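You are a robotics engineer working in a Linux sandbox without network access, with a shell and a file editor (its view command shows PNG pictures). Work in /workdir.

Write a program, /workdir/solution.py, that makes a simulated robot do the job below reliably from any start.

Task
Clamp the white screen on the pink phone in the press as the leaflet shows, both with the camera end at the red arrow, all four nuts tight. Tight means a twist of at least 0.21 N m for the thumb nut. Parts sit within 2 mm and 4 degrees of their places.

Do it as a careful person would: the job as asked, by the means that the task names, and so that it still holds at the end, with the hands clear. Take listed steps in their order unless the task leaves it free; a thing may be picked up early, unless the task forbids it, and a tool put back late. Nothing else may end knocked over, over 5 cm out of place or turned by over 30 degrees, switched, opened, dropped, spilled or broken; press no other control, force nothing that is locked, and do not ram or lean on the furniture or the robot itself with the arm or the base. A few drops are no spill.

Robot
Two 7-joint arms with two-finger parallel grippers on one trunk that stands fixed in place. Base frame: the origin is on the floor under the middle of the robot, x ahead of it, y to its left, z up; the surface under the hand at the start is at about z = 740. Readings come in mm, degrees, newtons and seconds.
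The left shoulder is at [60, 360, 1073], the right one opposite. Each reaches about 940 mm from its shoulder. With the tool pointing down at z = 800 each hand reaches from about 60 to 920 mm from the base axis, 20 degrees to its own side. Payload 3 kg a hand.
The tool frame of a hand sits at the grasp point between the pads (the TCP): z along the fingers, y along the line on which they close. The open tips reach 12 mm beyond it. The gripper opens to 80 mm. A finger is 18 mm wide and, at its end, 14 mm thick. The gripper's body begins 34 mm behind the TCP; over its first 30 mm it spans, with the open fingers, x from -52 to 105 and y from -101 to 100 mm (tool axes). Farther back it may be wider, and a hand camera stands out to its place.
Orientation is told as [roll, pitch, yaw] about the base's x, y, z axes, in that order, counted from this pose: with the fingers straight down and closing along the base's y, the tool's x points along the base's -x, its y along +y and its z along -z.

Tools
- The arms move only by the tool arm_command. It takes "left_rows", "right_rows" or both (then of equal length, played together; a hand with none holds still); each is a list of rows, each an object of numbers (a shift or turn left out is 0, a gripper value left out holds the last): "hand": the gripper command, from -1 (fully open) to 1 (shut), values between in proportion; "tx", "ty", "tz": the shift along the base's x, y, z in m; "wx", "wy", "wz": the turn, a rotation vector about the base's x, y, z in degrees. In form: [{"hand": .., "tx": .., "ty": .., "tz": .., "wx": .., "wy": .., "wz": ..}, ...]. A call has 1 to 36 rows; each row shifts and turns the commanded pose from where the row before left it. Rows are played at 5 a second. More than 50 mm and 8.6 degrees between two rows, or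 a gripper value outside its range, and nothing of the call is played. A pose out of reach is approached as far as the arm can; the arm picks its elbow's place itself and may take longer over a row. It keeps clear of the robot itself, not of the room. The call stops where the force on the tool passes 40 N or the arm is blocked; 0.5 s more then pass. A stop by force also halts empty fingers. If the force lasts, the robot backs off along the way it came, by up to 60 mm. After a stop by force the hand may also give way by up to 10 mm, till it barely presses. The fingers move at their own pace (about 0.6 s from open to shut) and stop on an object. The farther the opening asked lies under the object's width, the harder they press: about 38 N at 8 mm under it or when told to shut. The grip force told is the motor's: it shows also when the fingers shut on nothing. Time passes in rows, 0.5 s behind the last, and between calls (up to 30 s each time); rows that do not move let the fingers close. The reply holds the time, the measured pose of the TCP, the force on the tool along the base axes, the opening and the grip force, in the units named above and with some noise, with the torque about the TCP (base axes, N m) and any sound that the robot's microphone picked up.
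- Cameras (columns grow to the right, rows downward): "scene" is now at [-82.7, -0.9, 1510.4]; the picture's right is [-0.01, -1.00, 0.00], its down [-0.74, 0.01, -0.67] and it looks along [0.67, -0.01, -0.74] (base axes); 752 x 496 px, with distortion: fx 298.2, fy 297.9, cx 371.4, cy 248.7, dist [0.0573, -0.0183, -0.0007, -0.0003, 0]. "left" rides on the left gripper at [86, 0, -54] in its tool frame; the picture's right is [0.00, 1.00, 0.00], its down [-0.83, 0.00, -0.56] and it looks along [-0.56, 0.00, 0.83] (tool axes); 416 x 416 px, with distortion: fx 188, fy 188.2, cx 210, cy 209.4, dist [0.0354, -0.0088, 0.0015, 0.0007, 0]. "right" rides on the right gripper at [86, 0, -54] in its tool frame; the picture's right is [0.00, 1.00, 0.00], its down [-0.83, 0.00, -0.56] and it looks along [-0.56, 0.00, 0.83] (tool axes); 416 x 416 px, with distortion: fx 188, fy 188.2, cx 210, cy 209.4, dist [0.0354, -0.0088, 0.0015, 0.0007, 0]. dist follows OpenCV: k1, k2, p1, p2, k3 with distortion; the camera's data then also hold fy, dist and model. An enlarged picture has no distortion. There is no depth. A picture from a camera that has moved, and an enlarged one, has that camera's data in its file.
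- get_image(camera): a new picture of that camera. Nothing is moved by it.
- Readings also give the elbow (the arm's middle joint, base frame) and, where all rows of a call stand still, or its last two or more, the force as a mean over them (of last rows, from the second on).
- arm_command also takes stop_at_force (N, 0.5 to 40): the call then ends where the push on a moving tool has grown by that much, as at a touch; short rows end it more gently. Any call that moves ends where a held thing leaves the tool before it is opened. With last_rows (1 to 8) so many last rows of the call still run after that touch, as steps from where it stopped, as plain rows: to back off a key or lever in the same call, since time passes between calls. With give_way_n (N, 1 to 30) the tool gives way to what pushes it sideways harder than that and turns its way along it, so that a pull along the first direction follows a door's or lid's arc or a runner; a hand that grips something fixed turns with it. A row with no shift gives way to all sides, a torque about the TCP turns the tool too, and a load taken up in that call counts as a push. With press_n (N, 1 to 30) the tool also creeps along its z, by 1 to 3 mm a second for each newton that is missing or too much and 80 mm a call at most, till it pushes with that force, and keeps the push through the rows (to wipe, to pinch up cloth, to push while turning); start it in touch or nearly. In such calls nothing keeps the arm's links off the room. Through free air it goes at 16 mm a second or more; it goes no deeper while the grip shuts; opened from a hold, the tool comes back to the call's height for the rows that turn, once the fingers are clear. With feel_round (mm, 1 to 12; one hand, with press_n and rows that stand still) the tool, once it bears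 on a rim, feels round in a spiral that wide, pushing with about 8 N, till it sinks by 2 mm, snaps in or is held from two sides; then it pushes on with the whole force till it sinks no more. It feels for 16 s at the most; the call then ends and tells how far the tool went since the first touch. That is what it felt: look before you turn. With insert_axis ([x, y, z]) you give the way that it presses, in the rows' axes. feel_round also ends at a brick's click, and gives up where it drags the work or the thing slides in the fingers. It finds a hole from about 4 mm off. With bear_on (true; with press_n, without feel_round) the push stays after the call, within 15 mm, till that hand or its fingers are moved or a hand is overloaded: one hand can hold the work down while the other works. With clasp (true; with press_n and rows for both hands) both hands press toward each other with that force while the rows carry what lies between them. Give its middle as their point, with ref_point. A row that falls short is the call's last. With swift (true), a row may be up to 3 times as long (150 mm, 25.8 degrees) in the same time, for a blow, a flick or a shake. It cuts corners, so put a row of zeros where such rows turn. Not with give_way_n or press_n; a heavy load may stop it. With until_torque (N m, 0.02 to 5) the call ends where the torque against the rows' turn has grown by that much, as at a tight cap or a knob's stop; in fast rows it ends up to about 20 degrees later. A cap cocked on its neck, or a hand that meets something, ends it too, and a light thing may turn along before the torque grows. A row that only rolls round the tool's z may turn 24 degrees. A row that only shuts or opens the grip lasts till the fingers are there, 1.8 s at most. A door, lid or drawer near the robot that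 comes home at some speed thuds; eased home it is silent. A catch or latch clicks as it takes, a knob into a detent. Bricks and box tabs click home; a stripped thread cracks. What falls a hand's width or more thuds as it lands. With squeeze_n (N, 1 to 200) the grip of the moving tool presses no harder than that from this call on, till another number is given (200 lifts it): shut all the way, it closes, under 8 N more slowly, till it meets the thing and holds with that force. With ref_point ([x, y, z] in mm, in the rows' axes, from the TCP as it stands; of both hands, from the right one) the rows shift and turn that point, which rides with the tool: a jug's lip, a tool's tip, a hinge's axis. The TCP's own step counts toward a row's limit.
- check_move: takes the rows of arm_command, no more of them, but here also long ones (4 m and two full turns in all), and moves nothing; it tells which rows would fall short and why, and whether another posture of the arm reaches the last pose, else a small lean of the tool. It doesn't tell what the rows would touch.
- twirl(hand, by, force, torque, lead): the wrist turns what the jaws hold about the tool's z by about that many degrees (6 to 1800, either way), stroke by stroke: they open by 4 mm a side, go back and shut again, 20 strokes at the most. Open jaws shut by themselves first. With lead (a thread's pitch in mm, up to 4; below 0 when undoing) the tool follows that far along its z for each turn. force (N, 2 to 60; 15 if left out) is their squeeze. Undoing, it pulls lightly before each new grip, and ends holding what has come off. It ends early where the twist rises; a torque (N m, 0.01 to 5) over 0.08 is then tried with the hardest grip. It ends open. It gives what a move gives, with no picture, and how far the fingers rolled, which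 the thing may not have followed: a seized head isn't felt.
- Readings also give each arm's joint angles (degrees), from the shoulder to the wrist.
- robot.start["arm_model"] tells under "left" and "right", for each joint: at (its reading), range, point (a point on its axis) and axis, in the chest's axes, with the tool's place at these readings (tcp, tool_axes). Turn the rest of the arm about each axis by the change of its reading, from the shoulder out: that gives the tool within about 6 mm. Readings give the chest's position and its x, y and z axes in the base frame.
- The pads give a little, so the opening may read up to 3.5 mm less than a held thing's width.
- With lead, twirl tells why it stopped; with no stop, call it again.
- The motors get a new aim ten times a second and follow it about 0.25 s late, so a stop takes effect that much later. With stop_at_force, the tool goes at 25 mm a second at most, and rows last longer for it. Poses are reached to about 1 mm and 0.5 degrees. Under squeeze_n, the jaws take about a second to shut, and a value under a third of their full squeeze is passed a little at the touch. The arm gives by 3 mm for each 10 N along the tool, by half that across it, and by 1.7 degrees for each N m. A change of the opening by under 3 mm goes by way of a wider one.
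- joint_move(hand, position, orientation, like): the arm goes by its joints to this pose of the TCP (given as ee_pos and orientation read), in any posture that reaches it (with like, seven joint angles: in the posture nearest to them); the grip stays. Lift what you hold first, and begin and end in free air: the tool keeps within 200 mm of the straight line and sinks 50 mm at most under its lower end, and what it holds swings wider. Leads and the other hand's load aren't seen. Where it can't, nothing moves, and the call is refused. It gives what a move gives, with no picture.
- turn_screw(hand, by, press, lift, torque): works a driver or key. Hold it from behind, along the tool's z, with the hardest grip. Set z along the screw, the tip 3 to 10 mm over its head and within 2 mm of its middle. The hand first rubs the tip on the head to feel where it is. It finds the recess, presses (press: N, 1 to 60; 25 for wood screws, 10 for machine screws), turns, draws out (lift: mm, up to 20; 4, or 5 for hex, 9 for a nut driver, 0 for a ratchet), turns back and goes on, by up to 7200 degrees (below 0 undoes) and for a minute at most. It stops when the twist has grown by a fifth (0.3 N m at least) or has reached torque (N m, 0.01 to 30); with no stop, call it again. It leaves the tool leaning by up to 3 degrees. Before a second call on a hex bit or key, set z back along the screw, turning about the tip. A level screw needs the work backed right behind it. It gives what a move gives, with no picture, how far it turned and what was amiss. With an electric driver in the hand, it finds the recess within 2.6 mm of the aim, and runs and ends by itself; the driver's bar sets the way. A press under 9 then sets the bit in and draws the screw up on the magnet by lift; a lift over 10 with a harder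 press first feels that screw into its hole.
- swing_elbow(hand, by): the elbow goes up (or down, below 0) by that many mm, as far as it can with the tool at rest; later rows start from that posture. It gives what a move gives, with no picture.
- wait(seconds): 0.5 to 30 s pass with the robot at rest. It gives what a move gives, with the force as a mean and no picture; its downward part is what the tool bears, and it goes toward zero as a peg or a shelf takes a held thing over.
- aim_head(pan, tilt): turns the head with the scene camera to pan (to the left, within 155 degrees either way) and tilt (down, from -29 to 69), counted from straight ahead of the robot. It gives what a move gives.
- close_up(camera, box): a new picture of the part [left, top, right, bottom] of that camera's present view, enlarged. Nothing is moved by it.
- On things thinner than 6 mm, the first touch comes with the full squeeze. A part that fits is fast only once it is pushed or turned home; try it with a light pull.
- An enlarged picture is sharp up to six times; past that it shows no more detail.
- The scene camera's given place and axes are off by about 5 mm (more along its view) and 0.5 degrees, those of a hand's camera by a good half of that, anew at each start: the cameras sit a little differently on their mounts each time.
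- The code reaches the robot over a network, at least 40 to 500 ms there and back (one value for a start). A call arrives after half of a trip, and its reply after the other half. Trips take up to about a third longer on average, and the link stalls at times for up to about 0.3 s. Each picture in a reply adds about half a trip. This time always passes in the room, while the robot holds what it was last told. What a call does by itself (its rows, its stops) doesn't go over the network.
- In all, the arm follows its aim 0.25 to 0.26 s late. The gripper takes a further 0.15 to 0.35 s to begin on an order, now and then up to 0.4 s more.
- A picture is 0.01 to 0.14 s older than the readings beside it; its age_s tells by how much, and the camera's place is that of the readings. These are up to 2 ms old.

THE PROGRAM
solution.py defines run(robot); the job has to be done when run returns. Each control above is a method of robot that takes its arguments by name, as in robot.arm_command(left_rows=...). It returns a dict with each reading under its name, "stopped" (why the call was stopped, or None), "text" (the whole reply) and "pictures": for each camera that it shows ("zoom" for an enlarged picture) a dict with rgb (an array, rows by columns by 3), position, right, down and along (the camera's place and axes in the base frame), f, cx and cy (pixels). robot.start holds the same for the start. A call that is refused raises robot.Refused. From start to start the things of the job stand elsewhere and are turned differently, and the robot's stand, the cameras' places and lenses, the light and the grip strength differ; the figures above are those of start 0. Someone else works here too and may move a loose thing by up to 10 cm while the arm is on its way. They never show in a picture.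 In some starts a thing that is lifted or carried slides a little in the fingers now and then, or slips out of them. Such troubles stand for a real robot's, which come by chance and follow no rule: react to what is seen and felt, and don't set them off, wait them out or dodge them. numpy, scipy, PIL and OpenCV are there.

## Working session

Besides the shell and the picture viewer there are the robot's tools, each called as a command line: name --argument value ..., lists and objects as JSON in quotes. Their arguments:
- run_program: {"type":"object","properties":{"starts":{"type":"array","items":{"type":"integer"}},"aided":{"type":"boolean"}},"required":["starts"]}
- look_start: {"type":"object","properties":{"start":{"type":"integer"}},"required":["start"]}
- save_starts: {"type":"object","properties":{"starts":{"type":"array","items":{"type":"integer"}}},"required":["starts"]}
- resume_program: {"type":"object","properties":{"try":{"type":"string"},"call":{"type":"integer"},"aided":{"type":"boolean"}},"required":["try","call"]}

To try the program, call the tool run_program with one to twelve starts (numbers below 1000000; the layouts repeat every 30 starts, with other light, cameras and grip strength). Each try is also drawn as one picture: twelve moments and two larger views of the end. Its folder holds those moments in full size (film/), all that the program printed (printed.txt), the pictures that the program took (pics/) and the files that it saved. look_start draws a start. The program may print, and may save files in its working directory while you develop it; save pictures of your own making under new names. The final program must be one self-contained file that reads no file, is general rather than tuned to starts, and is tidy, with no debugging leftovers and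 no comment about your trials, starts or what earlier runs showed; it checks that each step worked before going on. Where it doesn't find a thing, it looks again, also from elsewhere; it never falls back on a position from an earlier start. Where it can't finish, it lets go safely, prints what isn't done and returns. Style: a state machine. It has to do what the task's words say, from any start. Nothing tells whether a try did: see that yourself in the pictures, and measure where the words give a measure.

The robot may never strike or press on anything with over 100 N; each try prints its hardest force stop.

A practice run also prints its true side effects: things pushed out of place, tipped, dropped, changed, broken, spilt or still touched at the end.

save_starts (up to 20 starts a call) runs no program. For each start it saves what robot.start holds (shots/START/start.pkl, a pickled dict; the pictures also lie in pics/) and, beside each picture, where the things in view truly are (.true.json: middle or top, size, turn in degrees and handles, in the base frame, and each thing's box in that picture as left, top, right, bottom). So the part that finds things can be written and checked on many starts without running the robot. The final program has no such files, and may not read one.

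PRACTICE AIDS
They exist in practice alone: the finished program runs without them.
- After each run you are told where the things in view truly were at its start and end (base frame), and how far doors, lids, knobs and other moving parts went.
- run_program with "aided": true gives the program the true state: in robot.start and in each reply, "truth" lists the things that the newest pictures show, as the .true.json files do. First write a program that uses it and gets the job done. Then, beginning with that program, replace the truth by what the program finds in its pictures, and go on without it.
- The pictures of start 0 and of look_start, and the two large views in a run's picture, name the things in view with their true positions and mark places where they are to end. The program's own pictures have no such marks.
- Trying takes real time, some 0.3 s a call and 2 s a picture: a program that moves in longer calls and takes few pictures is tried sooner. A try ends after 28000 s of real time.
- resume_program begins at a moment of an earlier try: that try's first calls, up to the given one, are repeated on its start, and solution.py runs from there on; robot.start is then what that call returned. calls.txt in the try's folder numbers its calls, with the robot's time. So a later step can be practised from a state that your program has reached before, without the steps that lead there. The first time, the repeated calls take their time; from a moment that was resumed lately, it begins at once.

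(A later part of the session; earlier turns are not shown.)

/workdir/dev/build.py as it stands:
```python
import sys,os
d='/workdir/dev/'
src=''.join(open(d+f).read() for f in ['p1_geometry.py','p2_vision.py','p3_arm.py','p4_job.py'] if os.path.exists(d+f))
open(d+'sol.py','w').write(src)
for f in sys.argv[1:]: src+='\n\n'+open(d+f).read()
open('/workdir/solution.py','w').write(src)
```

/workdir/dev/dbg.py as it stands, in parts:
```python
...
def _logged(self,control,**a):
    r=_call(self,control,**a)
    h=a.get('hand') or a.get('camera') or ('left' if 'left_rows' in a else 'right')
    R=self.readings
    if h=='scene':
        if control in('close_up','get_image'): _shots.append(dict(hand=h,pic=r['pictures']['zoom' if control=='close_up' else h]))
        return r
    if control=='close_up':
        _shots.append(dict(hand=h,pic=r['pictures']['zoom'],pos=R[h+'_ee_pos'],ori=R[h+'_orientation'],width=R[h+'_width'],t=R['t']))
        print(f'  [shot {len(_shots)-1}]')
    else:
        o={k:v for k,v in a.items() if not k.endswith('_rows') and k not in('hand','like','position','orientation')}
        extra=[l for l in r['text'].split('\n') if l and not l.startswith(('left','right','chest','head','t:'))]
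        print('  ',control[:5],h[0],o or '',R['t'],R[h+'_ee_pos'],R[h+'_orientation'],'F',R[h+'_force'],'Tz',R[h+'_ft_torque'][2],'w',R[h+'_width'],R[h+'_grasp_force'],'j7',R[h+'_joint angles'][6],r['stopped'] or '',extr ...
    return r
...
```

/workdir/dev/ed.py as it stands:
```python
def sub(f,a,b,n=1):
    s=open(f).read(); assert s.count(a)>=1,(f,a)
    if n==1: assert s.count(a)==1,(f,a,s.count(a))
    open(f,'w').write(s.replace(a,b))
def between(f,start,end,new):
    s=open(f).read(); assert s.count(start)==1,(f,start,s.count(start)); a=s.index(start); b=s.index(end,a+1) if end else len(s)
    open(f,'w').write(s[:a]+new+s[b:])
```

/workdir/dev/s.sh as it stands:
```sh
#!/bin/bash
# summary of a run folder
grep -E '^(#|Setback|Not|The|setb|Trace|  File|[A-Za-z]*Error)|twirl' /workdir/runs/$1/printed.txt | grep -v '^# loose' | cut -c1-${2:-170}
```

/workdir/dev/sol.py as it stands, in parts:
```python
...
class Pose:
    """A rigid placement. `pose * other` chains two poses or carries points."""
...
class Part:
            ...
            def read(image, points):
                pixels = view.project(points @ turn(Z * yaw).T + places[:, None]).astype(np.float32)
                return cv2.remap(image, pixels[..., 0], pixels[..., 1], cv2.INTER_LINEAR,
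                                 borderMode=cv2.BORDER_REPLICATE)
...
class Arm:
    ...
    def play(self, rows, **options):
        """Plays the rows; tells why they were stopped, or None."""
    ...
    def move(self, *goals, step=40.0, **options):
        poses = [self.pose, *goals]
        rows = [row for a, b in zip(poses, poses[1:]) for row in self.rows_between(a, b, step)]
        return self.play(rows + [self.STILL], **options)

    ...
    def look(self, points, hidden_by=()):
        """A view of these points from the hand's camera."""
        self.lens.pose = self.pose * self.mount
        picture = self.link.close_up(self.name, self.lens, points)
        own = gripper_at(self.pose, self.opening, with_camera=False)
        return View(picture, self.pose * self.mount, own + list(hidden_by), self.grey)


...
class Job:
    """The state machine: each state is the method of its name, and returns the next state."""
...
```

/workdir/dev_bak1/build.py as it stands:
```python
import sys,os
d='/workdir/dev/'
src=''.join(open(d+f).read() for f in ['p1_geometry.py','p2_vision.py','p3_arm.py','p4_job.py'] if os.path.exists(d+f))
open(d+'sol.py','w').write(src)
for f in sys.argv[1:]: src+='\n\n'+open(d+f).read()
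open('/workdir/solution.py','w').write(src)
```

```bash
cd /workdir; sed -i "s/extra=\[l for l in r\['text'\].split('\\\\n') if l and not l.startswith(('left','right','chest','head','t:'))\]/extra=[l for l in r['text'].split('\\\\n') if l and not l.startswith(('left','right','chest','head','t:','stop'))]/; s/r\['stopped'\] or '',extra or ''/(r['stopped'] or '').split('; the comm')[0].replace('stopped in ',''),extra or ''/" dev/dbg.py; grep -c "'stop'" dev/dbg.py; for r in 018_start1 018_start2; do echo $r; dev/s.sh $r | grep -E '^# (press|plan)' | awk '/plan/{p=$3" "$4" "$5} /^# press/{print p, $0}' | sed 's/tilt 0.0//; s/# press//' ; done; sed -n 272,276p runs/018_start1/printed.txt | cut -c1-130
```

```text
1
018_start1
left corner stop  [-0.3 -0.6  0. ] yaw 0.1  q0.97
left corner stop  [0.3 0.2 0. ] yaw 0.1  q0.95
right corner stop  [-0.3  0.2  0. ] yaw 0.2  q0.96
right corner stop  [ 0.3 -0.3  0. ] yaw 0.1  q0.90
left black pad  [-0.3 -0.3  0. ] yaw -0.3  q0.99
left phone [559.  [ 0.2 -0.   0. ] yaw 0.0  q0.99
left screen [661.  [ 0.1 -0.2  0. ] yaw 0.1  q1.00
left screen [658.  [-1.1  0.1  0. ] yaw -0.0  q1.00
left red pad  [0.5 0.2 0. ] yaw 0.0  q1.00
right pressure plate  [0.3 0.2 0. ] yaw 0.0  q0.99
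right clamp bar  [ 0.1 -0.3  0. ] yaw 0.1  q0.69
right clamp bar  [ 0.6 -0.4  0. ] yaw -0.2  q0.85
right thumb nut  [-0.4  0.4  0. ] yaw 0.1  q0.93
right thumb nut  [-0.  -0.5  0. ] yaw -0.2  q0.76
left thumb nut  [ 1.3 -1.4  0. ] yaw -0.4  q0.98
018_start2
left corner stop  [ 0.1 -0.   0. ] yaw 0.1  q0.90
left corner stop  [0.5 1.1 0. ] yaw 0.6  q0.96
right corner stop  [-1.5 -0.7  0. ] yaw -0.4  q0.90
right corner stop  [-0. -1.  0.] yaw 0.3  q0.92
left black pad  [1.  0.3 0. ] yaw -0.2  q1.00
left phone [635.  [-0.1 -0.3  0. ] yaw -0.0  q1.00
left screen [736.  [0.  0.3 0. ] yaw 0.1  q1.00
right red pad  [-0.4  0.1  0. ] yaw -0.2  q1.00
right pressure plate  [-0.2  0.3  0. ] yaw 0.0  q0.99
right clamp bar  [ 0.4 -0.3  0. ] yaw 0.0  q0.80
right clamp bar  [ 0.5 -0.1  0. ] yaw -0.0  q0.87
right thumb nut  [-0.5  0.3  0. ] yaw -0.0  q0.79
right thumb nut  [ 0.1 -0.2  0. ] yaw -0.1  q0.98
right thumb nut  [-0.5 -0.8  0. ] yaw 0.4  q0.96
left thumb nut  [1.1 0.4 0. ] yaw 0.1  q0.89
   arm_c l  391.5 [658.4, 240.3, 862.6] [0.1, 0.1, -89.6] F [-0.6, 0.3, -0.1] Tz -0.06 w 58.8 0.0 j7 -80.0  ['stops so far: 1, the
== carry [582s real, 66 cpu]
   arm_c l  394.6 [664.6, 30.1, 862.5] [-0.1, 0.1, -90.0] F [-0.4, -0.1, -0.8] Tz 0.02 w 58.8 0.0 j7 -61.8  ['stops so far: 1, the
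  [shot 47]
# held screen [-3.8  0.1  2.8] yaw -0.2 tilt 5.3 q0.25
```

```bash
cd /workdir; dev/s.sh 018_start2 420 | grep -E '^# (nut|seated)|twirl|Setb|Not|The' | sed "s/; the commanded.*//; s/'stopped: .*//; s/{'by.*torque': //" | cut -c1-220 | tail -42; tail -60 runs/018_start2/printed.txt | grep -B7 -A3 Setb | cut -c1-200
```

```text
# seated [-0.   0.7  1.2] yaw -1.0 tilt 1.0 
# seated [ 1.  -0.1  0.8] yaw 0.9 tilt 0.8 
# seated [-0.3  0.1  5.7] yaw -0.1 tilt 0.2 
# seated [0.1 0.2 2.5] yaw 0.1 tilt 0.3 
# seated [-0.1  0.4  6.6] yaw 0.1 tilt 0.3 
# seated [-0.  -0.5  7.2] yaw 0.1 tilt 0.1 
# seated [0.2 0.1 1.2] yaw 0.3 tilt 0.2 
# seated [0.6 0.5 0.7] yaw 0.2 tilt 0.2 
# seated [ 0.9 -0.1  0.4] yaw -0.4 tilt 0.2 
# seated [-0.1 -0.6  8.6] yaw -1.4 tilt 0.9 
   twirl r 0.08} 827.8 [666.7, -49.9, 815.2] [0.0, 0.0, -96.9] F [0.0, -0.1, 0.2] Tz -0.01 w 40.4 0.0 j7 116.2  ['fingers rolled: 980.0', 'strokes: 6']
# nut [-0.1 -0.3  5.2] yaw 15.8 tilt 0.0 q0.80
   twirl r 0.08} 900.0 [666.8, -49.7, 812.4] [0.0, 0.5, -97.1] F [0.0, 0.0, -0.1] Tz 0.03 w 40.4 0.0 j7 114.4  ['fingers rolled: 720.0', 'strokes: 8']
# nut [-0.  -0.3  2.8] yaw 16.1 tilt 0.0 q0.86
   twirl r 0.08} 949.1 [666.2, -50.2, 809.8] [-0.1, 0.3, 32.1] F [-0.3, 0.2, -0.3] Tz -0.01 w 40.0 0.0 j7 -0.2 the twist at the wrist rose to the torque asked for ['fingers rolled: 466.0', 'strokes: 5', 
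# nut [ 0.3 -0.5  1.4] yaw -2.2 tilt 0.0 q0.93
# seated [ 0.3 -0.3  8.7] yaw -0.3 tilt 0.6 
   twirl r 0.08} 1072.0 [666.1, 9.4, 814.3] [-0.9, 0.3, -86.0] F [-0.2, -0.2, 0.1] Tz -0.02 w 40.4 0.0 j7 109.6  ['fingers rolled: 1000.0', 'strokes: 7']
# nut [-0.9 -0.9  5.9] yaw -9.4 tilt 0.0 q0.67
   twirl r 0.08} 1142.4 [665.4, 9.3, 814.2] [-0.2, 0.3, 35.3] F [1.5, 0.6, 0.4] Tz -0.01 w 40.4 0.1 j7 1.2  ['fingers rolled: 601.0', 'strokes: 8']
# nut [ 0.8 -1.   3.4] yaw 8.5 tilt 0.0 q0.59
   twirl r 0.08} 1212.8 [665.2, 9.3, 811.1] [0.1, -0.3, 35.6] F [0.0, 0.0, 0.2] Tz 0.0 w 40.5 0.0 j7 0.7  ['fingers rolled: 480.0', 'strokes: 10']
# nut [ 0.7 -1.4  1.7] yaw -13.2 tilt 0.0 q0.59
   twirl r 0.08} 1229.9 [665.4, 9.5, 811.8] [-0.1, 0.2, -38.8] F [-0.1, 0.3, 0.1] Tz -0.01 w 42.3 0.0 j7 67.2 the twist at the wrist rose to the torque asked for ['fingers rolled: 63.0', 'strokes: 3', 
# nut [-0.  -1.7  1.9] yaw -8.9 tilt 0.0 q0.69
# seated [-0.   1.3  8.4] yaw 0.1 tilt 0.3 
   twirl r 0.08} 1334.4 [762.4, -49.1, 815.9] [-0.1, 0.7, -84.1] F [-0.5, -0.4, 0.2] Tz 0.01 w 42.4 0.1 j7 102.0  ['fingers rolled: 821.0', 'strokes: 7']
# nut [0.2 0.2 5.9] yaw -9.2 tilt 0.0 q0.84
   twirl r 0.08} 1404.5 [762.4, -49.7, 814.2] [0.1, 0.5, 40.3] F [0.9, -0.6, 0.8] Tz 0.01 w 42.9 0.1 j7 -13.6  ['fingers rolled: 476.0', 'strokes: 9']
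# nut [0.4 0.7 4. ] yaw -9.0 tilt 0.0 q0.80
   twirl r 0.08} 1477.5 [762.1, -49.8, 812.2] [-1.0, -0.3, 82.3] F [-0.2, 0.5, -0.6] Tz -0.01 w 40.7 0.2 j7 -51.6 the twist at the wrist rose to the torque asked for ['fingers rolled: 855.0', 'strokes: 8', 
# nut [0.6 0.3 1.2] yaw -2.1 tilt 0.0 q0.84
# seated [1.4 0.8 7.1] yaw -1.0 tilt 0.2 
   twirl l 0.08} 1606.2 [760.8, 11.4, 812.7] [-0.5, 0.2, 134.6] F [0.4, -0.1, 0.8] Tz 0.0 w 40.4 0.1 j7 -187.5  ['fingers rolled: 1140.0', 'strokes: 7']
# nut [-2.4 -1.   4.2] yaw -8.9 tilt 0.0 q0.82
   twirl l 0.08} 1677.1 [761.0, 11.8, 812.0] [-0.7, -0.2, -104.5] F [1.0, -0.2, 0.1] Tz 0.0 w 40.4 0.0 j7 -73.4  ['fingers rolled: 601.0', 'strokes: 8']
# nut [-2.6 -1.   2.6] yaw -20.7 tilt 0.0 q0.61
   twirl l 0.08} 1750.3 [760.4, 11.6, 810.2] [0.0, -0.3, 21.2] F [0.2, -0.2, -0.4] Tz 0.0 w 40.4 0.2 j7 45.7 the twist at the wrist rose to the torque asked for ['fingers rolled: 453.0', 'strokes: 11', 
# nut [-1.7 -0.7  0. ] yaw -16.2 tilt 0.0 q0.83
Setback in TIGHTEN: the left hand did not get where it was sent (None)
Not done: 4 x thumb nut not tight
Setback in FINISH: the left hand did not get where it was sent (None)
  [shot 119]
# nut [-1.7 -0.7  0. ] yaw -16.2 tilt 0.0 q0.83
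   arm_c l  1752.9 [760.6, 11.6, 863.0] [0.0, -0.3, 21.2] F [0.3, 0.3, -0.6] Tz 0.0 w 40.4 0.0 j7 45.7  
== choose [2765s real, 122 cpu]
== tighten [2765s real, 122 cpu]
   arm_c l  1754.3 [760.6, 11.6, 862.9] [0.0, -0.3, 21.2] F [0.3, 0.3, 0.5] Tz -0.02 w 36.5 0.0 j7 45.7  
   arm_c l  1755.8 [761.7, -40.0, 863.2] [0.0, -0.2, 3.8] F [0.8, -0.2, -0.9] Tz 0.01 w 36.5 0.1 j7 33.1  
Setback in TIGHTEN: the left hand did not get where it was sent (None)
== recover [2768s real, 122 cpu]
== finish [2768s real, 122 cpu]
Not done: 4 x thumb nut not tight
   arm_c l  1757.1 [760.6, -38.3, 916.1] [0.1, -0.2, 3.9] F [0.1, 0.0, 0.5] Tz 0.0 w 36.5 0.1 j7 33.4  
Setback in FINISH: the left hand did not get where it was sent (None)
setbacks 7
..........
                                                                                                   
```

```bash
cd /workdir/dev
grep -n ' 34[5-9]\.[0-9] s' ../runs/018_start0/calls.txt; cat > x5.py <<'EOF'
def run(robot):
    job=Job(robot); arm=job.arms[0]; p=arm.pose
    for sq in (200,7,15):
      for dz in (0,0.6,-0.6,2,3.5):
        print('squeeze',sq,'dz',dz)
        arm.move(Pose((740.0,185.0+(1 if dz else 0),760.2+dz),p.R),step=3)
        arm.play([{'hand':1.0}]+[arm.STILL]*2,squeeze_n=sq)
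        if sq==7: arm.play([{'hand':1.0}]+[arm.STILL]*2,squeeze_n=25)
        arm.play([{'hand':1-68/40}]+[arm.STILL]*2)
EOF
python3 build.py dbg.py x5.py
```

```text
162:162 345.0 s arm_command
163:163 345.1 s close_up
164:164 347.7 s arm_command
165:165 348.9 s arm_command
```

resume_program --try "018_start0" --call 164

```text
start 0: the program ran to its end; ended at 417 s after 53 calls; force stops 0; side effects: none; picture: runs/019_start0/film.png
truly, at the start (base frame, mm): corner stop middle [532.0, 54.0, 755.0], turned 84.0 degrees; corner stop middle [551.0, -94.0, 755.0], turned -130.0 degrees; corner stop middle [461.0, 97.0, 755.0], turned 145.0 degrees; corner stop middle [512.0, 1.0, 755.0], turned 175.0 degrees; black rubber pad middle [540.0, 185.0, 757.0], turned -90.0 degrees; pink phone body middle [640.0, 185.0, 759.0], turned -90.0 degrees; white phone screen middle [740.0, 185.0, 756.0], turned -90.0 degrees; red rubber pad middle [559.0, -220.0, 757.0], turned -91.0 degrees; pressure plate middle [654.0, -221.0, 760.0], turned -91.0 degrees; clamp bar middle [729.0, -222.0, 760.0], turned -91.0 degrees; clamp bar middle [784.0, -222.0, 760.0], turned -91.0 degrees; thumb nut middle [603.0, 73.0, 747.0], turned 0.0 degrees; thumb nut middle [561.0, -33.0, 747.0], turned 164.0 degrees; thumb nut middle [482.0, -101.0, 747.0], turned 77.0 degrees; thumb nut middle [604.0, -89.0, 747.0], turned -59.0 degrees; phone parts board middle [640.0, 185.0, 747.0], turned -90.0 degrees
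truly, at the end (base frame, mm): corner stop middle [746.0, 44.0, 764.0], turned 0.0 degrees; corner stop middle [746.0, -84.0, 764.0], turned -90.0 degrees; corner stop middle [684.0, 44.0, 764.0], turned 90.0 degrees; corner stop middle [684.0, -84.0, 764.0], turned 180.0 degrees; black rubber pad middle [715.0, -20.0, 756.0], turned -90.0 degrees; pink phone body middle [715.0, -21.0, 763.0], turned -90.0 degrees; white phone screen middle [740.0, 184.0, 756.0], turned -91.0 degrees; red rubber pad middle [559.0, -220.0, 757.0], turned -91.0 degrees; pressure plate middle [654.0, -221.0, 760.0], turned -91.0 degrees; clamp bar middle [729.0, -222.0, 760.0], turned -91.0 degrees; clamp bar middle [784.0, -222.0, 760.0], turned -91.0 degrees; thumb nut middle [603.0, 73.0, 747.0], turned 0.0 degrees; thumb nut middle [561.0, -33.0, 747.0], turned 164.0 degrees; thumb nut middle [482.0, -101.0, 747.0], turned 77.0 degrees; thumb nut middle [604.0, -89.0, 747.0], turned -59.0 degrees; phone parts board middle [646.0, 185.0, 747.0], turned -90.0 degrees
6.9 [740.1, 186.7, 761.7] [0.0, -0.9, -90.9] F [0.5, 0.1, 0.4] Tz -0.02 w 57.2 21.3 j7 -68.0  
   arm_c l  388.5 [740.1, 186.7, 761.7] [0.0, -0.9, -90.9] F [-0.6, -0.4, 0.5] Tz -0.01 w 67.9 0.1 j7 -68.0  
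squeeze 7 dz 3.5
   arm_c l  389.5 [740.0, 185.1, 763.0] [0.0, -0.8, -90.9] F [0.5, 0.4, 0.3] Tz -0.01 w 67.9 0.1 j7 -67.9  
   arm_c l {'squeeze_n': 7} 391.8 [739.9, 185.2, 762.9] [0.0, -0.4, -91.3] F [-0.4, 0.3, 0.2] Tz -0.01 w 57.7 6.9 j7 -68.0  
   arm_c l {'squeeze_n': 25} 393.0 [739.9, 185.2, 762.9] [0.0, -0.4, -91.3] F [0.3, -0.5, -0.5] Tz 0.03 w 57.5 21.0 j7 -68.0  
   arm_c l  394.4 [739.9, 185.2, 762.9] [0.0, -0.4, -91.3] F [-0.3, 1.1, 0.2] Tz 0.02 w 68.3 0.0 j7 -68.0  
squeeze 15 dz 0
   arm_c l  395.4 [739.7, 185.5, 760.9] [0.0, -0.9, -90.8] F [0.4, -0.2, 0.3] Tz 0.01 w 68.3 0.0 j7 -67.9  
   arm_c l {'squeeze_n': 15} 397.5 [739.7, 185.5, 761.0] [0.0, -0.9, -90.8] F [-0.5, -0.8, 0.4] Tz 0.04 w 57.1 14.0 j7 -67.9  
   arm_c l  398.9 [739.8, 185.5, 761.1] [0.0, -0.9, -90.8] F [-0.1, 0.4, 0.1] Tz -0.01 w 68.3 0.1 j7 -67.9  
squeeze 15 dz 0.6
   arm_c l  399.9 [739.7, 186.3, 760.5] [0.0, -0.9, -90.8] F [0.5, -0.4, 0.9] Tz 0.02 w 68.3 0.1 j7 -67.9  
   arm_c l {'squeeze_n': 15} 401.8 [739.7, 186.0, 760.5] [0.0, -0.4, -90.8] F [-0.9, 0.1, -0.3] Tz 0.0 w 57.0 13.6 j7 -67.6  
   arm_c l  403.2 [739.7, 186.0, 760.5] [0.0, -0.4, -90.8] F [0.3, -0.5, 0.6] Tz -0.03 w 68.3 0.1 j7 -67.6  
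squeeze 15 dz -0.6
   arm_c l  404.2 [739.9, 186.6, 760.4] [0.0, -0.9, -91.4] F [0.0, -0.5, 1.7] Tz -0.03 w 68.3 0.0 j7 -68.4  
   arm_c l {'squeeze_n': 15} 406.4 [739.5, 186.8, 760.4] [0.0, -0.8, -91.3] F [1.0, 0.1, 2.8] Tz -0.02 w 57.2 13.4 j7 -68.3  
   arm_c l  407.7 [739.4, 186.8, 760.6] [-0.3, -0.8, -91.3] F [-0.7, 0.2, 3.3] Tz 0.0 w 68.2 0.0 j7 -68.4  
squeeze 15 dz 2
   arm_c l  408.7 [740.4, 185.8, 761.5] [-0.3, -0.8, -90.8] F [0.6, 0.8, -0.3] Tz -0.01 w 68.3 0.0 j7 -67.9  
   arm_c l {'squeeze_n': 15} 410.9 [740.4, 185.8, 761.7] [-0.3, -0.8, -90.8] F [-0.3, 0.0, 0.1] Tz 0.01 w 56.9 14.2 j7 -67.9  
   arm_c l  412.4 [740.4, 185.8, 761.7] [-0.3, -0.8, -90.8] F [-0.1, -1.2, -0.5] Tz 0.04 w 68.1 0.0 j7 -67.9  
squeeze 15 dz 3.5
   arm_c l  413.4 [740.5, 185.8, 764.5] [0.1, -0.8, -91.2] F [0.3, 0.3, 0.0] Tz -0.02 w 68.1 0.1 j7 -68.1  
   arm_c l {'squeeze_n': 15} 415.4 [740.4, 185.7, 764.4] [0.1, -0.8, -91.2] F [0.0, -0.2, 0.2] Tz -0.04 w 57.3 13.8 j7 -68.1  
   arm_c l  417.0 [740.4, 185.7, 764.4] [0.1, -0.8, -91.2] F [-0.4, -0.3, -0.3] Tz 0.03 w 68.1 0.2 j7 -68.1
```

```bash
cd /workdir; grep arm_c runs/019_start0/printed.txt | sed -E 's/.* ([0-9.]+) \[([-0-9.]+), ([-0-9.]+), ([-0-9.]+)\] \[.*F \[([^]]*)\].* w ([0-9.]+) ([0-9.]+).*/\4 F \5 w \6 \7/' | sort -n | awk '{print}' | head -32 | paste - - 
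```

```text
760.2 F -0.2, -0.4, -0.1 w 68.0 0.0	760.2 F -0.7, 0.1, -0.3 w 67.6 0.1
760.3 F -0.3, 0.6, 1.3 w 57.0 38.4	760.3 F -1.0, -0.2, 2.8 w 67.3 0.1
760.3 F 0.0, 0.3, 3.5 w 68.2 0.2	760.3 F 0.2, 0.4, 0.4 w 67.9 0.0
760.3 F 0.6, 0.3, 0.7 w 67.6 0.1	760.4 F -0.2, -0.1, 0.8 w 68.4 0.1
760.4 F -0.4, 0.7, 1.0 w 57.6 6.1	760.4 F -0.8, 0.1, -0.2 w 67.9 0.1
760.4 F -1.6, 1.5, -0.6 w 56.8 21.0	760.4 F 0.0, -0.5, 1.7 w 68.3 0.0
760.4 F 0.5, 0.1, -0.6 w 57.0 38.0	760.4 F 1.0, 0.1, 2.8 w 57.2 13.4
760.5 F -0.4, 0.6, -0.7 w 57.1 21.0	760.5 F -0.4, 0.6, 1.1 w 67.8 0.1
760.5 F -0.5, -0.7, -0.1 w 57.8 5.3	760.5 F -0.9, 0.1, -0.3 w 57.0 13.6
760.5 F 0.3, -0.5, 0.6 w 68.3 0.1	760.5 F 0.5, -0.4, 0.9 w 68.3 0.1
760.5 F 0.9, 1.3, 1.1 w 68.0 0.2	760.6 F -0.7, 0.2, 3.3 w 68.2 0.0
760.6 F -1.2, 1.2, 3.0 w 56.6 38.0	760.7 F -0.1, -0.7, 0.2 w 57.7 7.8
760.7 F -0.5, -0.6, 0.3 w 67.8 0.0	760.7 F 0.1, 0.0, 0.0 w 57.2 21.2
760.8 F 0.0, -0.7, 0.9 w 67.6 0.1	760.9 F -0.2, -0.1, 0.3 w 68.4 0.0
760.9 F 0.4, -0.2, 0.3 w 68.3 0.0	761.0 F -0.5, -0.8, 0.4 w 57.1 14.0
761.0 F 0.5, 0.5, -0.4 w 67.7 0.1	761.0 F 0.6, -0.4, 0.8 w 57.0 38.0
```

```bash
cd /workdir; cat > dev/times.py <<'EOF'
import re,sys,collections
L=open(f'/workdir/runs/{sys.argv[1]}/printed.txt').read().split('\n')
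T=collections.defaultdict(lambda:[0,0,0,0]); last=None; t=0
for l in L:
    m=re.match(r'== (\w+) \[(\d+)s real, (\d+) cpu',l)
    if m:
        if last: x=T[last[0]]; x[0]+=int(m[2])-last[1]; x[1]+=t-last[2]; x[2]+=int(m[3])-last[3]; x[3]+=1
        last=(m[1],int(m[2]),t,int(m[3]))
    m=re.match(r'   \w+ [lr] (?:\{.*?\})? ([\d.]+) \[',l)
    if m: t=float(m[1])
for k,v in T.items(): print(k,'real',v[0],'sim',round(v[1]),'cpu',v[2],'n',v[3])
EOF
python3 dev/times.py 018_start2; nproc; grep -n 'twirl' runs/018_start2/calls.txt | head -2
```

```text
find_press real 112 sim 53 cpu 42 n 6
calibrate real 183 sim 160 cpu 9 n 6
recover real 0 sim 0 cpu 0 n 6
find_leaflet real 10 sim 8 cpu 1 n 1
survey real 16 sim 0 cpu 14 n 1
choose real 30 sim 0 cpu 30 n 16
approach real 248 sim 231 cpu 10 n 15
grasp real 154 sim 125 cpu 0 n 15
carry real 156 sim 57 cpu 8 n 15
insert real 410 sim 243 cpu 0 n 15
check_seat real 50 sim 34 cpu 5 n 11
run_nut_down real 1396 sim 842 cpu 2 n 4
tighten real 3 sim 3 cpu 0 n 1
2
323:323 827.8 s twirl
326:326 900.0 s twirl
```

```bash
cd /workdir; ls; ls dev; wc -l dev/p*.py
```

```text
dev
dev_bak1
pics
runs
shots
solution.py
start0
build.py
dbg.py
ed.py
fit1.py
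fit2.py
geo.py
lib0.py
mont.py
p1_geometry.py
p2_vision.py
p3_arm.py
p4_job.py
s.sh
sol.py
t_plan.py
t_scene.py
times.py
tv.py
x1.py
x2.py
x3.py
x4.py
x5.py
xlib.py
  293 dev/p1_geometry.py
  516 dev/p2_vision.py
  249 dev/p3_arm.py
  750 dev/p4_job.py
 1808 total
```

```bash
cd /workdir/dev; cat p1_geometry.py
```

```text
"""Clamp the screen on the phone in the screen press, in the order of the leaflet.

Lengths are in mm, angles in degrees, forces in N; poses are in the robot's base frame
unless a name says otherwise.
"""
import copy
import dataclasses
import enum
import functools
import itertools
import math
from dataclasses import dataclass

import cv2
import numpy as np
from scipy.ndimage import map_coordinates, maximum_filter1d
from scipy.optimize import least_squares, linear_sum_assignment
from scipy.spatial import ConvexHull
from scipy.spatial.transform import Rotation


# --------------------------------------------------------------------------- geometry

X, Y, Z = np.eye(3)


def turn(rotation_vector):
    return Rotation.from_rotvec(rotation_vector, degrees=True).as_matrix()


def wrap(angle, period=360.0):
    return (angle + period / 2) % period - period / 2


def unit(vectors):
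    return vectors / np.maximum(np.linalg.norm(vectors, axis=-1, keepdims=True), 1e-9)


def angle_between(a, b):
    return math.degrees(math.acos(np.clip(np.dot(a, b), -1, 1)))


class Pose:
    """A rigid placement. `pose * other` chains two poses or carries points."""

    def __init__(self, p=(0, 0, 0), R=None):
        self.p = np.array(p, float)
        self.R = np.eye(3) if R is None else np.array(R, float)

    @staticmethod
    def level(x, y, z, yaw):
        return Pose((x, y, z), turn(Z * yaw))

    def __mul__(self, other):
        if isinstance(other, Pose):
            return Pose(self * other.p, self.R @ other.R)
        return np.asarray(other, float) @ self.R.T + self.p

    def inverse(self):
        return Pose(-self.R.T @ self.p, self.R.T)

    def moved(self, shift=(0, 0, 0), rotation=(0, 0, 0)):
        """Shifted, and turned about its own origin, along the axes of the outer frame."""
        return Pose(self.p + shift, turn(rotation) @ self.R)

    def at_height(self, z):
        return Pose((self.p[0], self.p[1], z), self.R)

    def rotation_to(self, other):
        return Rotation.from_matrix(other.R @ self.R.T).as_rotvec(degrees=True)

    def gap_to(self, other):
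        return float(np.linalg.norm(other.p[:2] - self.p[:2]))

    @property
    def yaw(self):
        return math.degrees(math.atan2(self.R[1, 0], self.R[0, 0]))

    @property
    def tilt(self):
        return angle_between(self.R[:, 2], Z)


class Solid:
    """A convex body, given by its corners."""

    def __init__(self, corners):
        self.corners = np.array(corners, float)
        hull = ConvexHull(self.corners)
        self.planes = np.unique(hull.equations.round(6), axis=0)
        self.edges = []
        for i, neighbours in enumerate(hull.neighbors):
            for j in neighbours:
                one, other = hull.equations[i, :3], hull.equations[j, :3]
                if i < j and one @ other < 0.999:
                    a, b = np.intersect1d(hull.simplices[i], hull.simplices[j])
                    self.edges.append((self.corners[a], self.corners[b], one, other))

    def at(self, pose):
        placed = copy.copy(self)
        normals = self.planes[:, :3] @ pose.R.T
        placed.corners = pose * self.corners
        placed.planes = np.column_stack([normals, self.planes[:, 3] - normals @ pose.p])
        return placed

    def clearance(self, other):
        """A lower bound of the gap between two bodies; below 0 if they may overlap."""
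        return max((b.corners @ a.planes[:, :3].T + a.planes[:, 3]).min(axis=0).max()
                   for a, b in ((self, other), (other, self)))

    def first_hit(self, eye, points, grown=0.0):
        """Where the ray from the eye (0) through each point (1) enters; inf if it misses."""
        start = self.planes[:, :3] @ eye + self.planes[:, 3] - grown
        rate = (points - eye) @ self.planes[:, :3].T
        rate[np.abs(rate) < 1e-9] = 1e-9
        crossing = -start / rate
        enter = np.where(rate < 0, crossing, -np.inf).max(axis=1)
        leave = np.where(rate > 0, crossing, np.inf).min(axis=1)
        return np.where((enter < leave) & (leave > 0), enter, np.inf)


def prism(outline, low, high):
    return Solid([(x, y, z) for x, y in outline for z in (low, high)])


def rectangle(half_x, half_y, x=0.0, y=0.0):
    return [(x + sx * half_x, y + sy * half_y) for sx, sy in ((1, 1), (-1, 1), (-1, -1), (1, -1))]


def rounded_rectangle(half_x, half_y, radius):
    return rectangle(half_x, half_y - radius) + rectangle(half_x - radius, half_y)


def circle(radius, x=0.0, y=0.0, sides=12, phase=0.0):
    angles = np.radians(phase + np.arange(sides) * 360 / sides)
    return list(zip(x + radius * np.cos(angles), y + radius * np.sin(angles)))


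def drawn(outline, z):
    """The edges of a figure on a face that looks up."""
    corners = [np.array([x, y, z], float) for x, y in outline]
    return [(a, b, Z, Z) for a, b in zip(corners, corners[1:] + corners[:1])]


class Shape:
    """A thing as convex solids, with sample points on the edges that a camera can find."""

    def __init__(self, solids, edges=None, spacing=2.0, yellow=False):
        self.solids, self.yellow = solids, yellow
        self.corners = np.vstack([solid.corners for solid in solids])
        self.low, self.high = self.corners.min(axis=0), self.corners.max(axis=0)
        self.middle = (self.low + self.high) / 2
        self.radius = np.linalg.norm(self.high - self.low) / 2
        if edges is None:
            edges = [edge for solid in solids for edge in solid.edges]
        samples = []
        for a, b, one, other in edges:
            length = np.linalg.norm(b - a)
            count = max(1, int((length - 2) / spacing))
            for offset in (np.arange(count) - (count - 1) / 2) * spacing:
                samples.append(((a + b) / 2 + offset * unit(b - a), unit(b - a), one, other))
        self.points, self.tangents, self.face_a, self.face_b = np.array(samples).transpose(1, 0, 2)

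    def at(self, pose):
        return [solid.at(pose) for solid in self.solids]


# --------------------------------------------------------------------------- the kit

ROUGH_TABLE_Z = 740.0
SIGNS = ((1, 1), (-1, 1), (-1, -1), (1, -1))

# The press: origin in the middle of its top face, x towards the red arrow.
PRESS_THICKNESS = 14.0
SOCKETS = [(64.0 * sx, 31.0 * sy) for sx, sy in SIGNS]
SOCKET_DEPTH = 5.0
STOP_TOP = 26.0
POSTS = [(30.0 * sx, 48.0 * sy) for sx, sy in SIGNS]
POST_HEIGHT = 55.0
ARROW = [(79.5, 12.0), (79.5, -12.0), (92.3, 0.0)]
PRESS_SLAB = prism(rounded_rectangle(95, 65, 6), -PRESS_THICKNESS, 0)
POST_SOLIDS = [prism(circle(radius, x, y), 0, height) for x, y in POSTS
               for radius, height in ((5.5, 30), (4.0, POST_HEIGHT))]


def long_edges(solid):
    """The level edges of a slab, without its rounded corners."""
    return [edge for edge in solid.edges
            if abs(edge[0][2] - edge[1][2]) < 0.1 and np.linalg.norm(edge[0] - edge[1]) > 12]


def slab(half_width, thickness, radius, marks=()):
    body = prism(rounded_rectangle(62, half_width, radius), 0, thickness)
    return Shape([body], long_edges(body) + [e for mark in marks for e in drawn(mark, thickness)], 2.5)


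def corner_stop():
    """A square foot with two walls, on its +x and +y sides, bevelled at the top."""
    profile = ((10, 5), (10, 31), (1, 31), (-1.5, 26), (-1.5, 5))
    wall = np.array([(x, y, z) for x, z in profile for y in (-10, 10)], float)
    foot = prism(rectangle(9.85, 9.85), 0.6, 5)
    return Shape([foot, Solid(wall), Solid(wall[:, [1, 0, 2]])], spacing=1.5, yellow=True)


def press_shape(empty_sockets, outline=True):
    edges = [edge for x, y in empty_sockets for edge in drawn(rectangle(10.25, 10.25, x, y), 0)]
    if outline:
        edges += [edge for edge in long_edges(PRESS_SLAB) if edge[0][2] == 0] + drawn(ARROW, 0)
    return Shape([PRESS_SLAB] + POST_SOLIDS, edges)


# The parts: origin in the middle of the underside, x towards the camera end.
SHAPES = {
    "corner stop": corner_stop(),
    "black pad": slab(29, 5, 6),
    "phone": slab(29, 8, 7, [rectangle(33, 17.9, -12, -6.1), rectangle(16, 16.9, 40.6, -7.1)]),
    "screen": slab(29, 3, 7, [rectangle(48.8, 26, -1, 0)]),
    "red pad": slab(29, 5, 6),
    "pressure plate": slab(29, 10, 6),
    "clamp bar": slab(10, 10, 0.5, [circle(4.8, x) for x in (-48, 48)]),
    "thumb nut": Shape([prism(circle(13.8), 5, 14), prism(circle(8), 0, 5)], spacing=1.2, yellow=True),
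}
LAYERS = ("black pad", "phone", "screen", "red pad", "pressure plate")
SMALL_PARTS = ("corner stop", "thumb nut")


def face(middle, ends, half_width, end_start):
    """Coloured fields of a top face: (colour, half length, half width, x and y of the middle)."""
    return [(middle, 20, 0.4 * half_width, 0, 0)] + [
        (ends, (60.5 - end_start) / 2, 0.7 * half_width, sign * (60.5 + end_start) / 2, 0) for sign in (1, -1)]


FACES = {
    "black pad": face("dark", "dark", 29, 52),
    "phone": face("dark", "pink", 29, 57.5),
    "screen": face("dark", "light", 29, 52),
    "red pad": face("red", "red", 29, 52),
    "pressure plate": face("light", "light", 29, 52),
    "clamp bar": face("blue", "blue", 10, 54),
}

# The flat parts are laid out on risers, on thin boards.
BOARD_THICKNESS = 5.0
RISER_HEIGHT = 15.0
TRAY_HEIGHT = 72.0

# The leaflet: origin in the middle of its foot, leaning away along x.
LEAFLET_SIZE = (420.0, 300.0)
LEAFLET_LEAN = 30.0
LEAFLET_FOOT = 5.0
LEAFLET_ROWS = (7.9, 95.1, 182.3, 269.5)
LEAFLET_COLUMNS = (-200.6, -100.3, 0.0, 100.3, 200.6)


def on_leaflet(across, up):
    lean = math.radians(LEAFLET_LEAN)
    across, up = np.broadcast_arrays(across, up)
    return np.stack([up * math.sin(lean), across, LEAFLET_FOOT + up * math.cos(lean)], axis=-1).reshape(-1, 3)


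LEAFLET_FACE = on_leaflet(np.array([[-0.5], [0.5]]) * LEAFLET_SIZE[0], np.array([0, LEAFLET_SIZE[1]]))
LEAFLET = Solid(np.vstack([LEAFLET_FACE, LEAFLET_FACE * (1, 1, 0)]))


# --------------------------------------------------------------------------- the gripper

TOOL_DOWN = np.diag([-1.0, 1.0, -1.0])
FINGER_TIP = 12.0
MOUNT = Pose((86, 0, -54), np.array([[0, 1, 0], [-0.8271, 0, -0.5621], [-0.5621, 0, 0.8271]]).T)
PALM = [
    Solid([(x, y, z) for z, half in ((-34, 19), (-100, 32)) for x, y in rectangle(half, 102)]),
    prism(rectangle(13, 18, x=-40), -86, -44),
    prism(circle(90), -250, -100),
]
CAMERA_BODY = prism(rectangle(19, 15, x=87), -90, -36)


@functools.cache
def fingers(opening):
    """Both fingers in the tool's frame, each as its pad and its shank."""
    solids = []
    for side in (1, -1):
        def ring(z, half_x, inner, outer):
            return [(x, side * (opening / 2 + y), z) for x in (-half_x, half_x) for y in (inner, outer)]
        solids.append(Solid(ring(FINGER_TIP, 9, 0, 14) + ring(-7, 9, 0, 15)))
        solids.append(Solid(ring(-7, 9, 6, 15) + ring(-26, 11, 10, 27) + ring(-34, 11, 10, 27)))
    return solids


def gripper_at(tool, opening, with_camera=True):
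    return [solid.at(tool) for solid in fingers(round(opening)) + PALM + [CAMERA_BODY] * with_camera]
```

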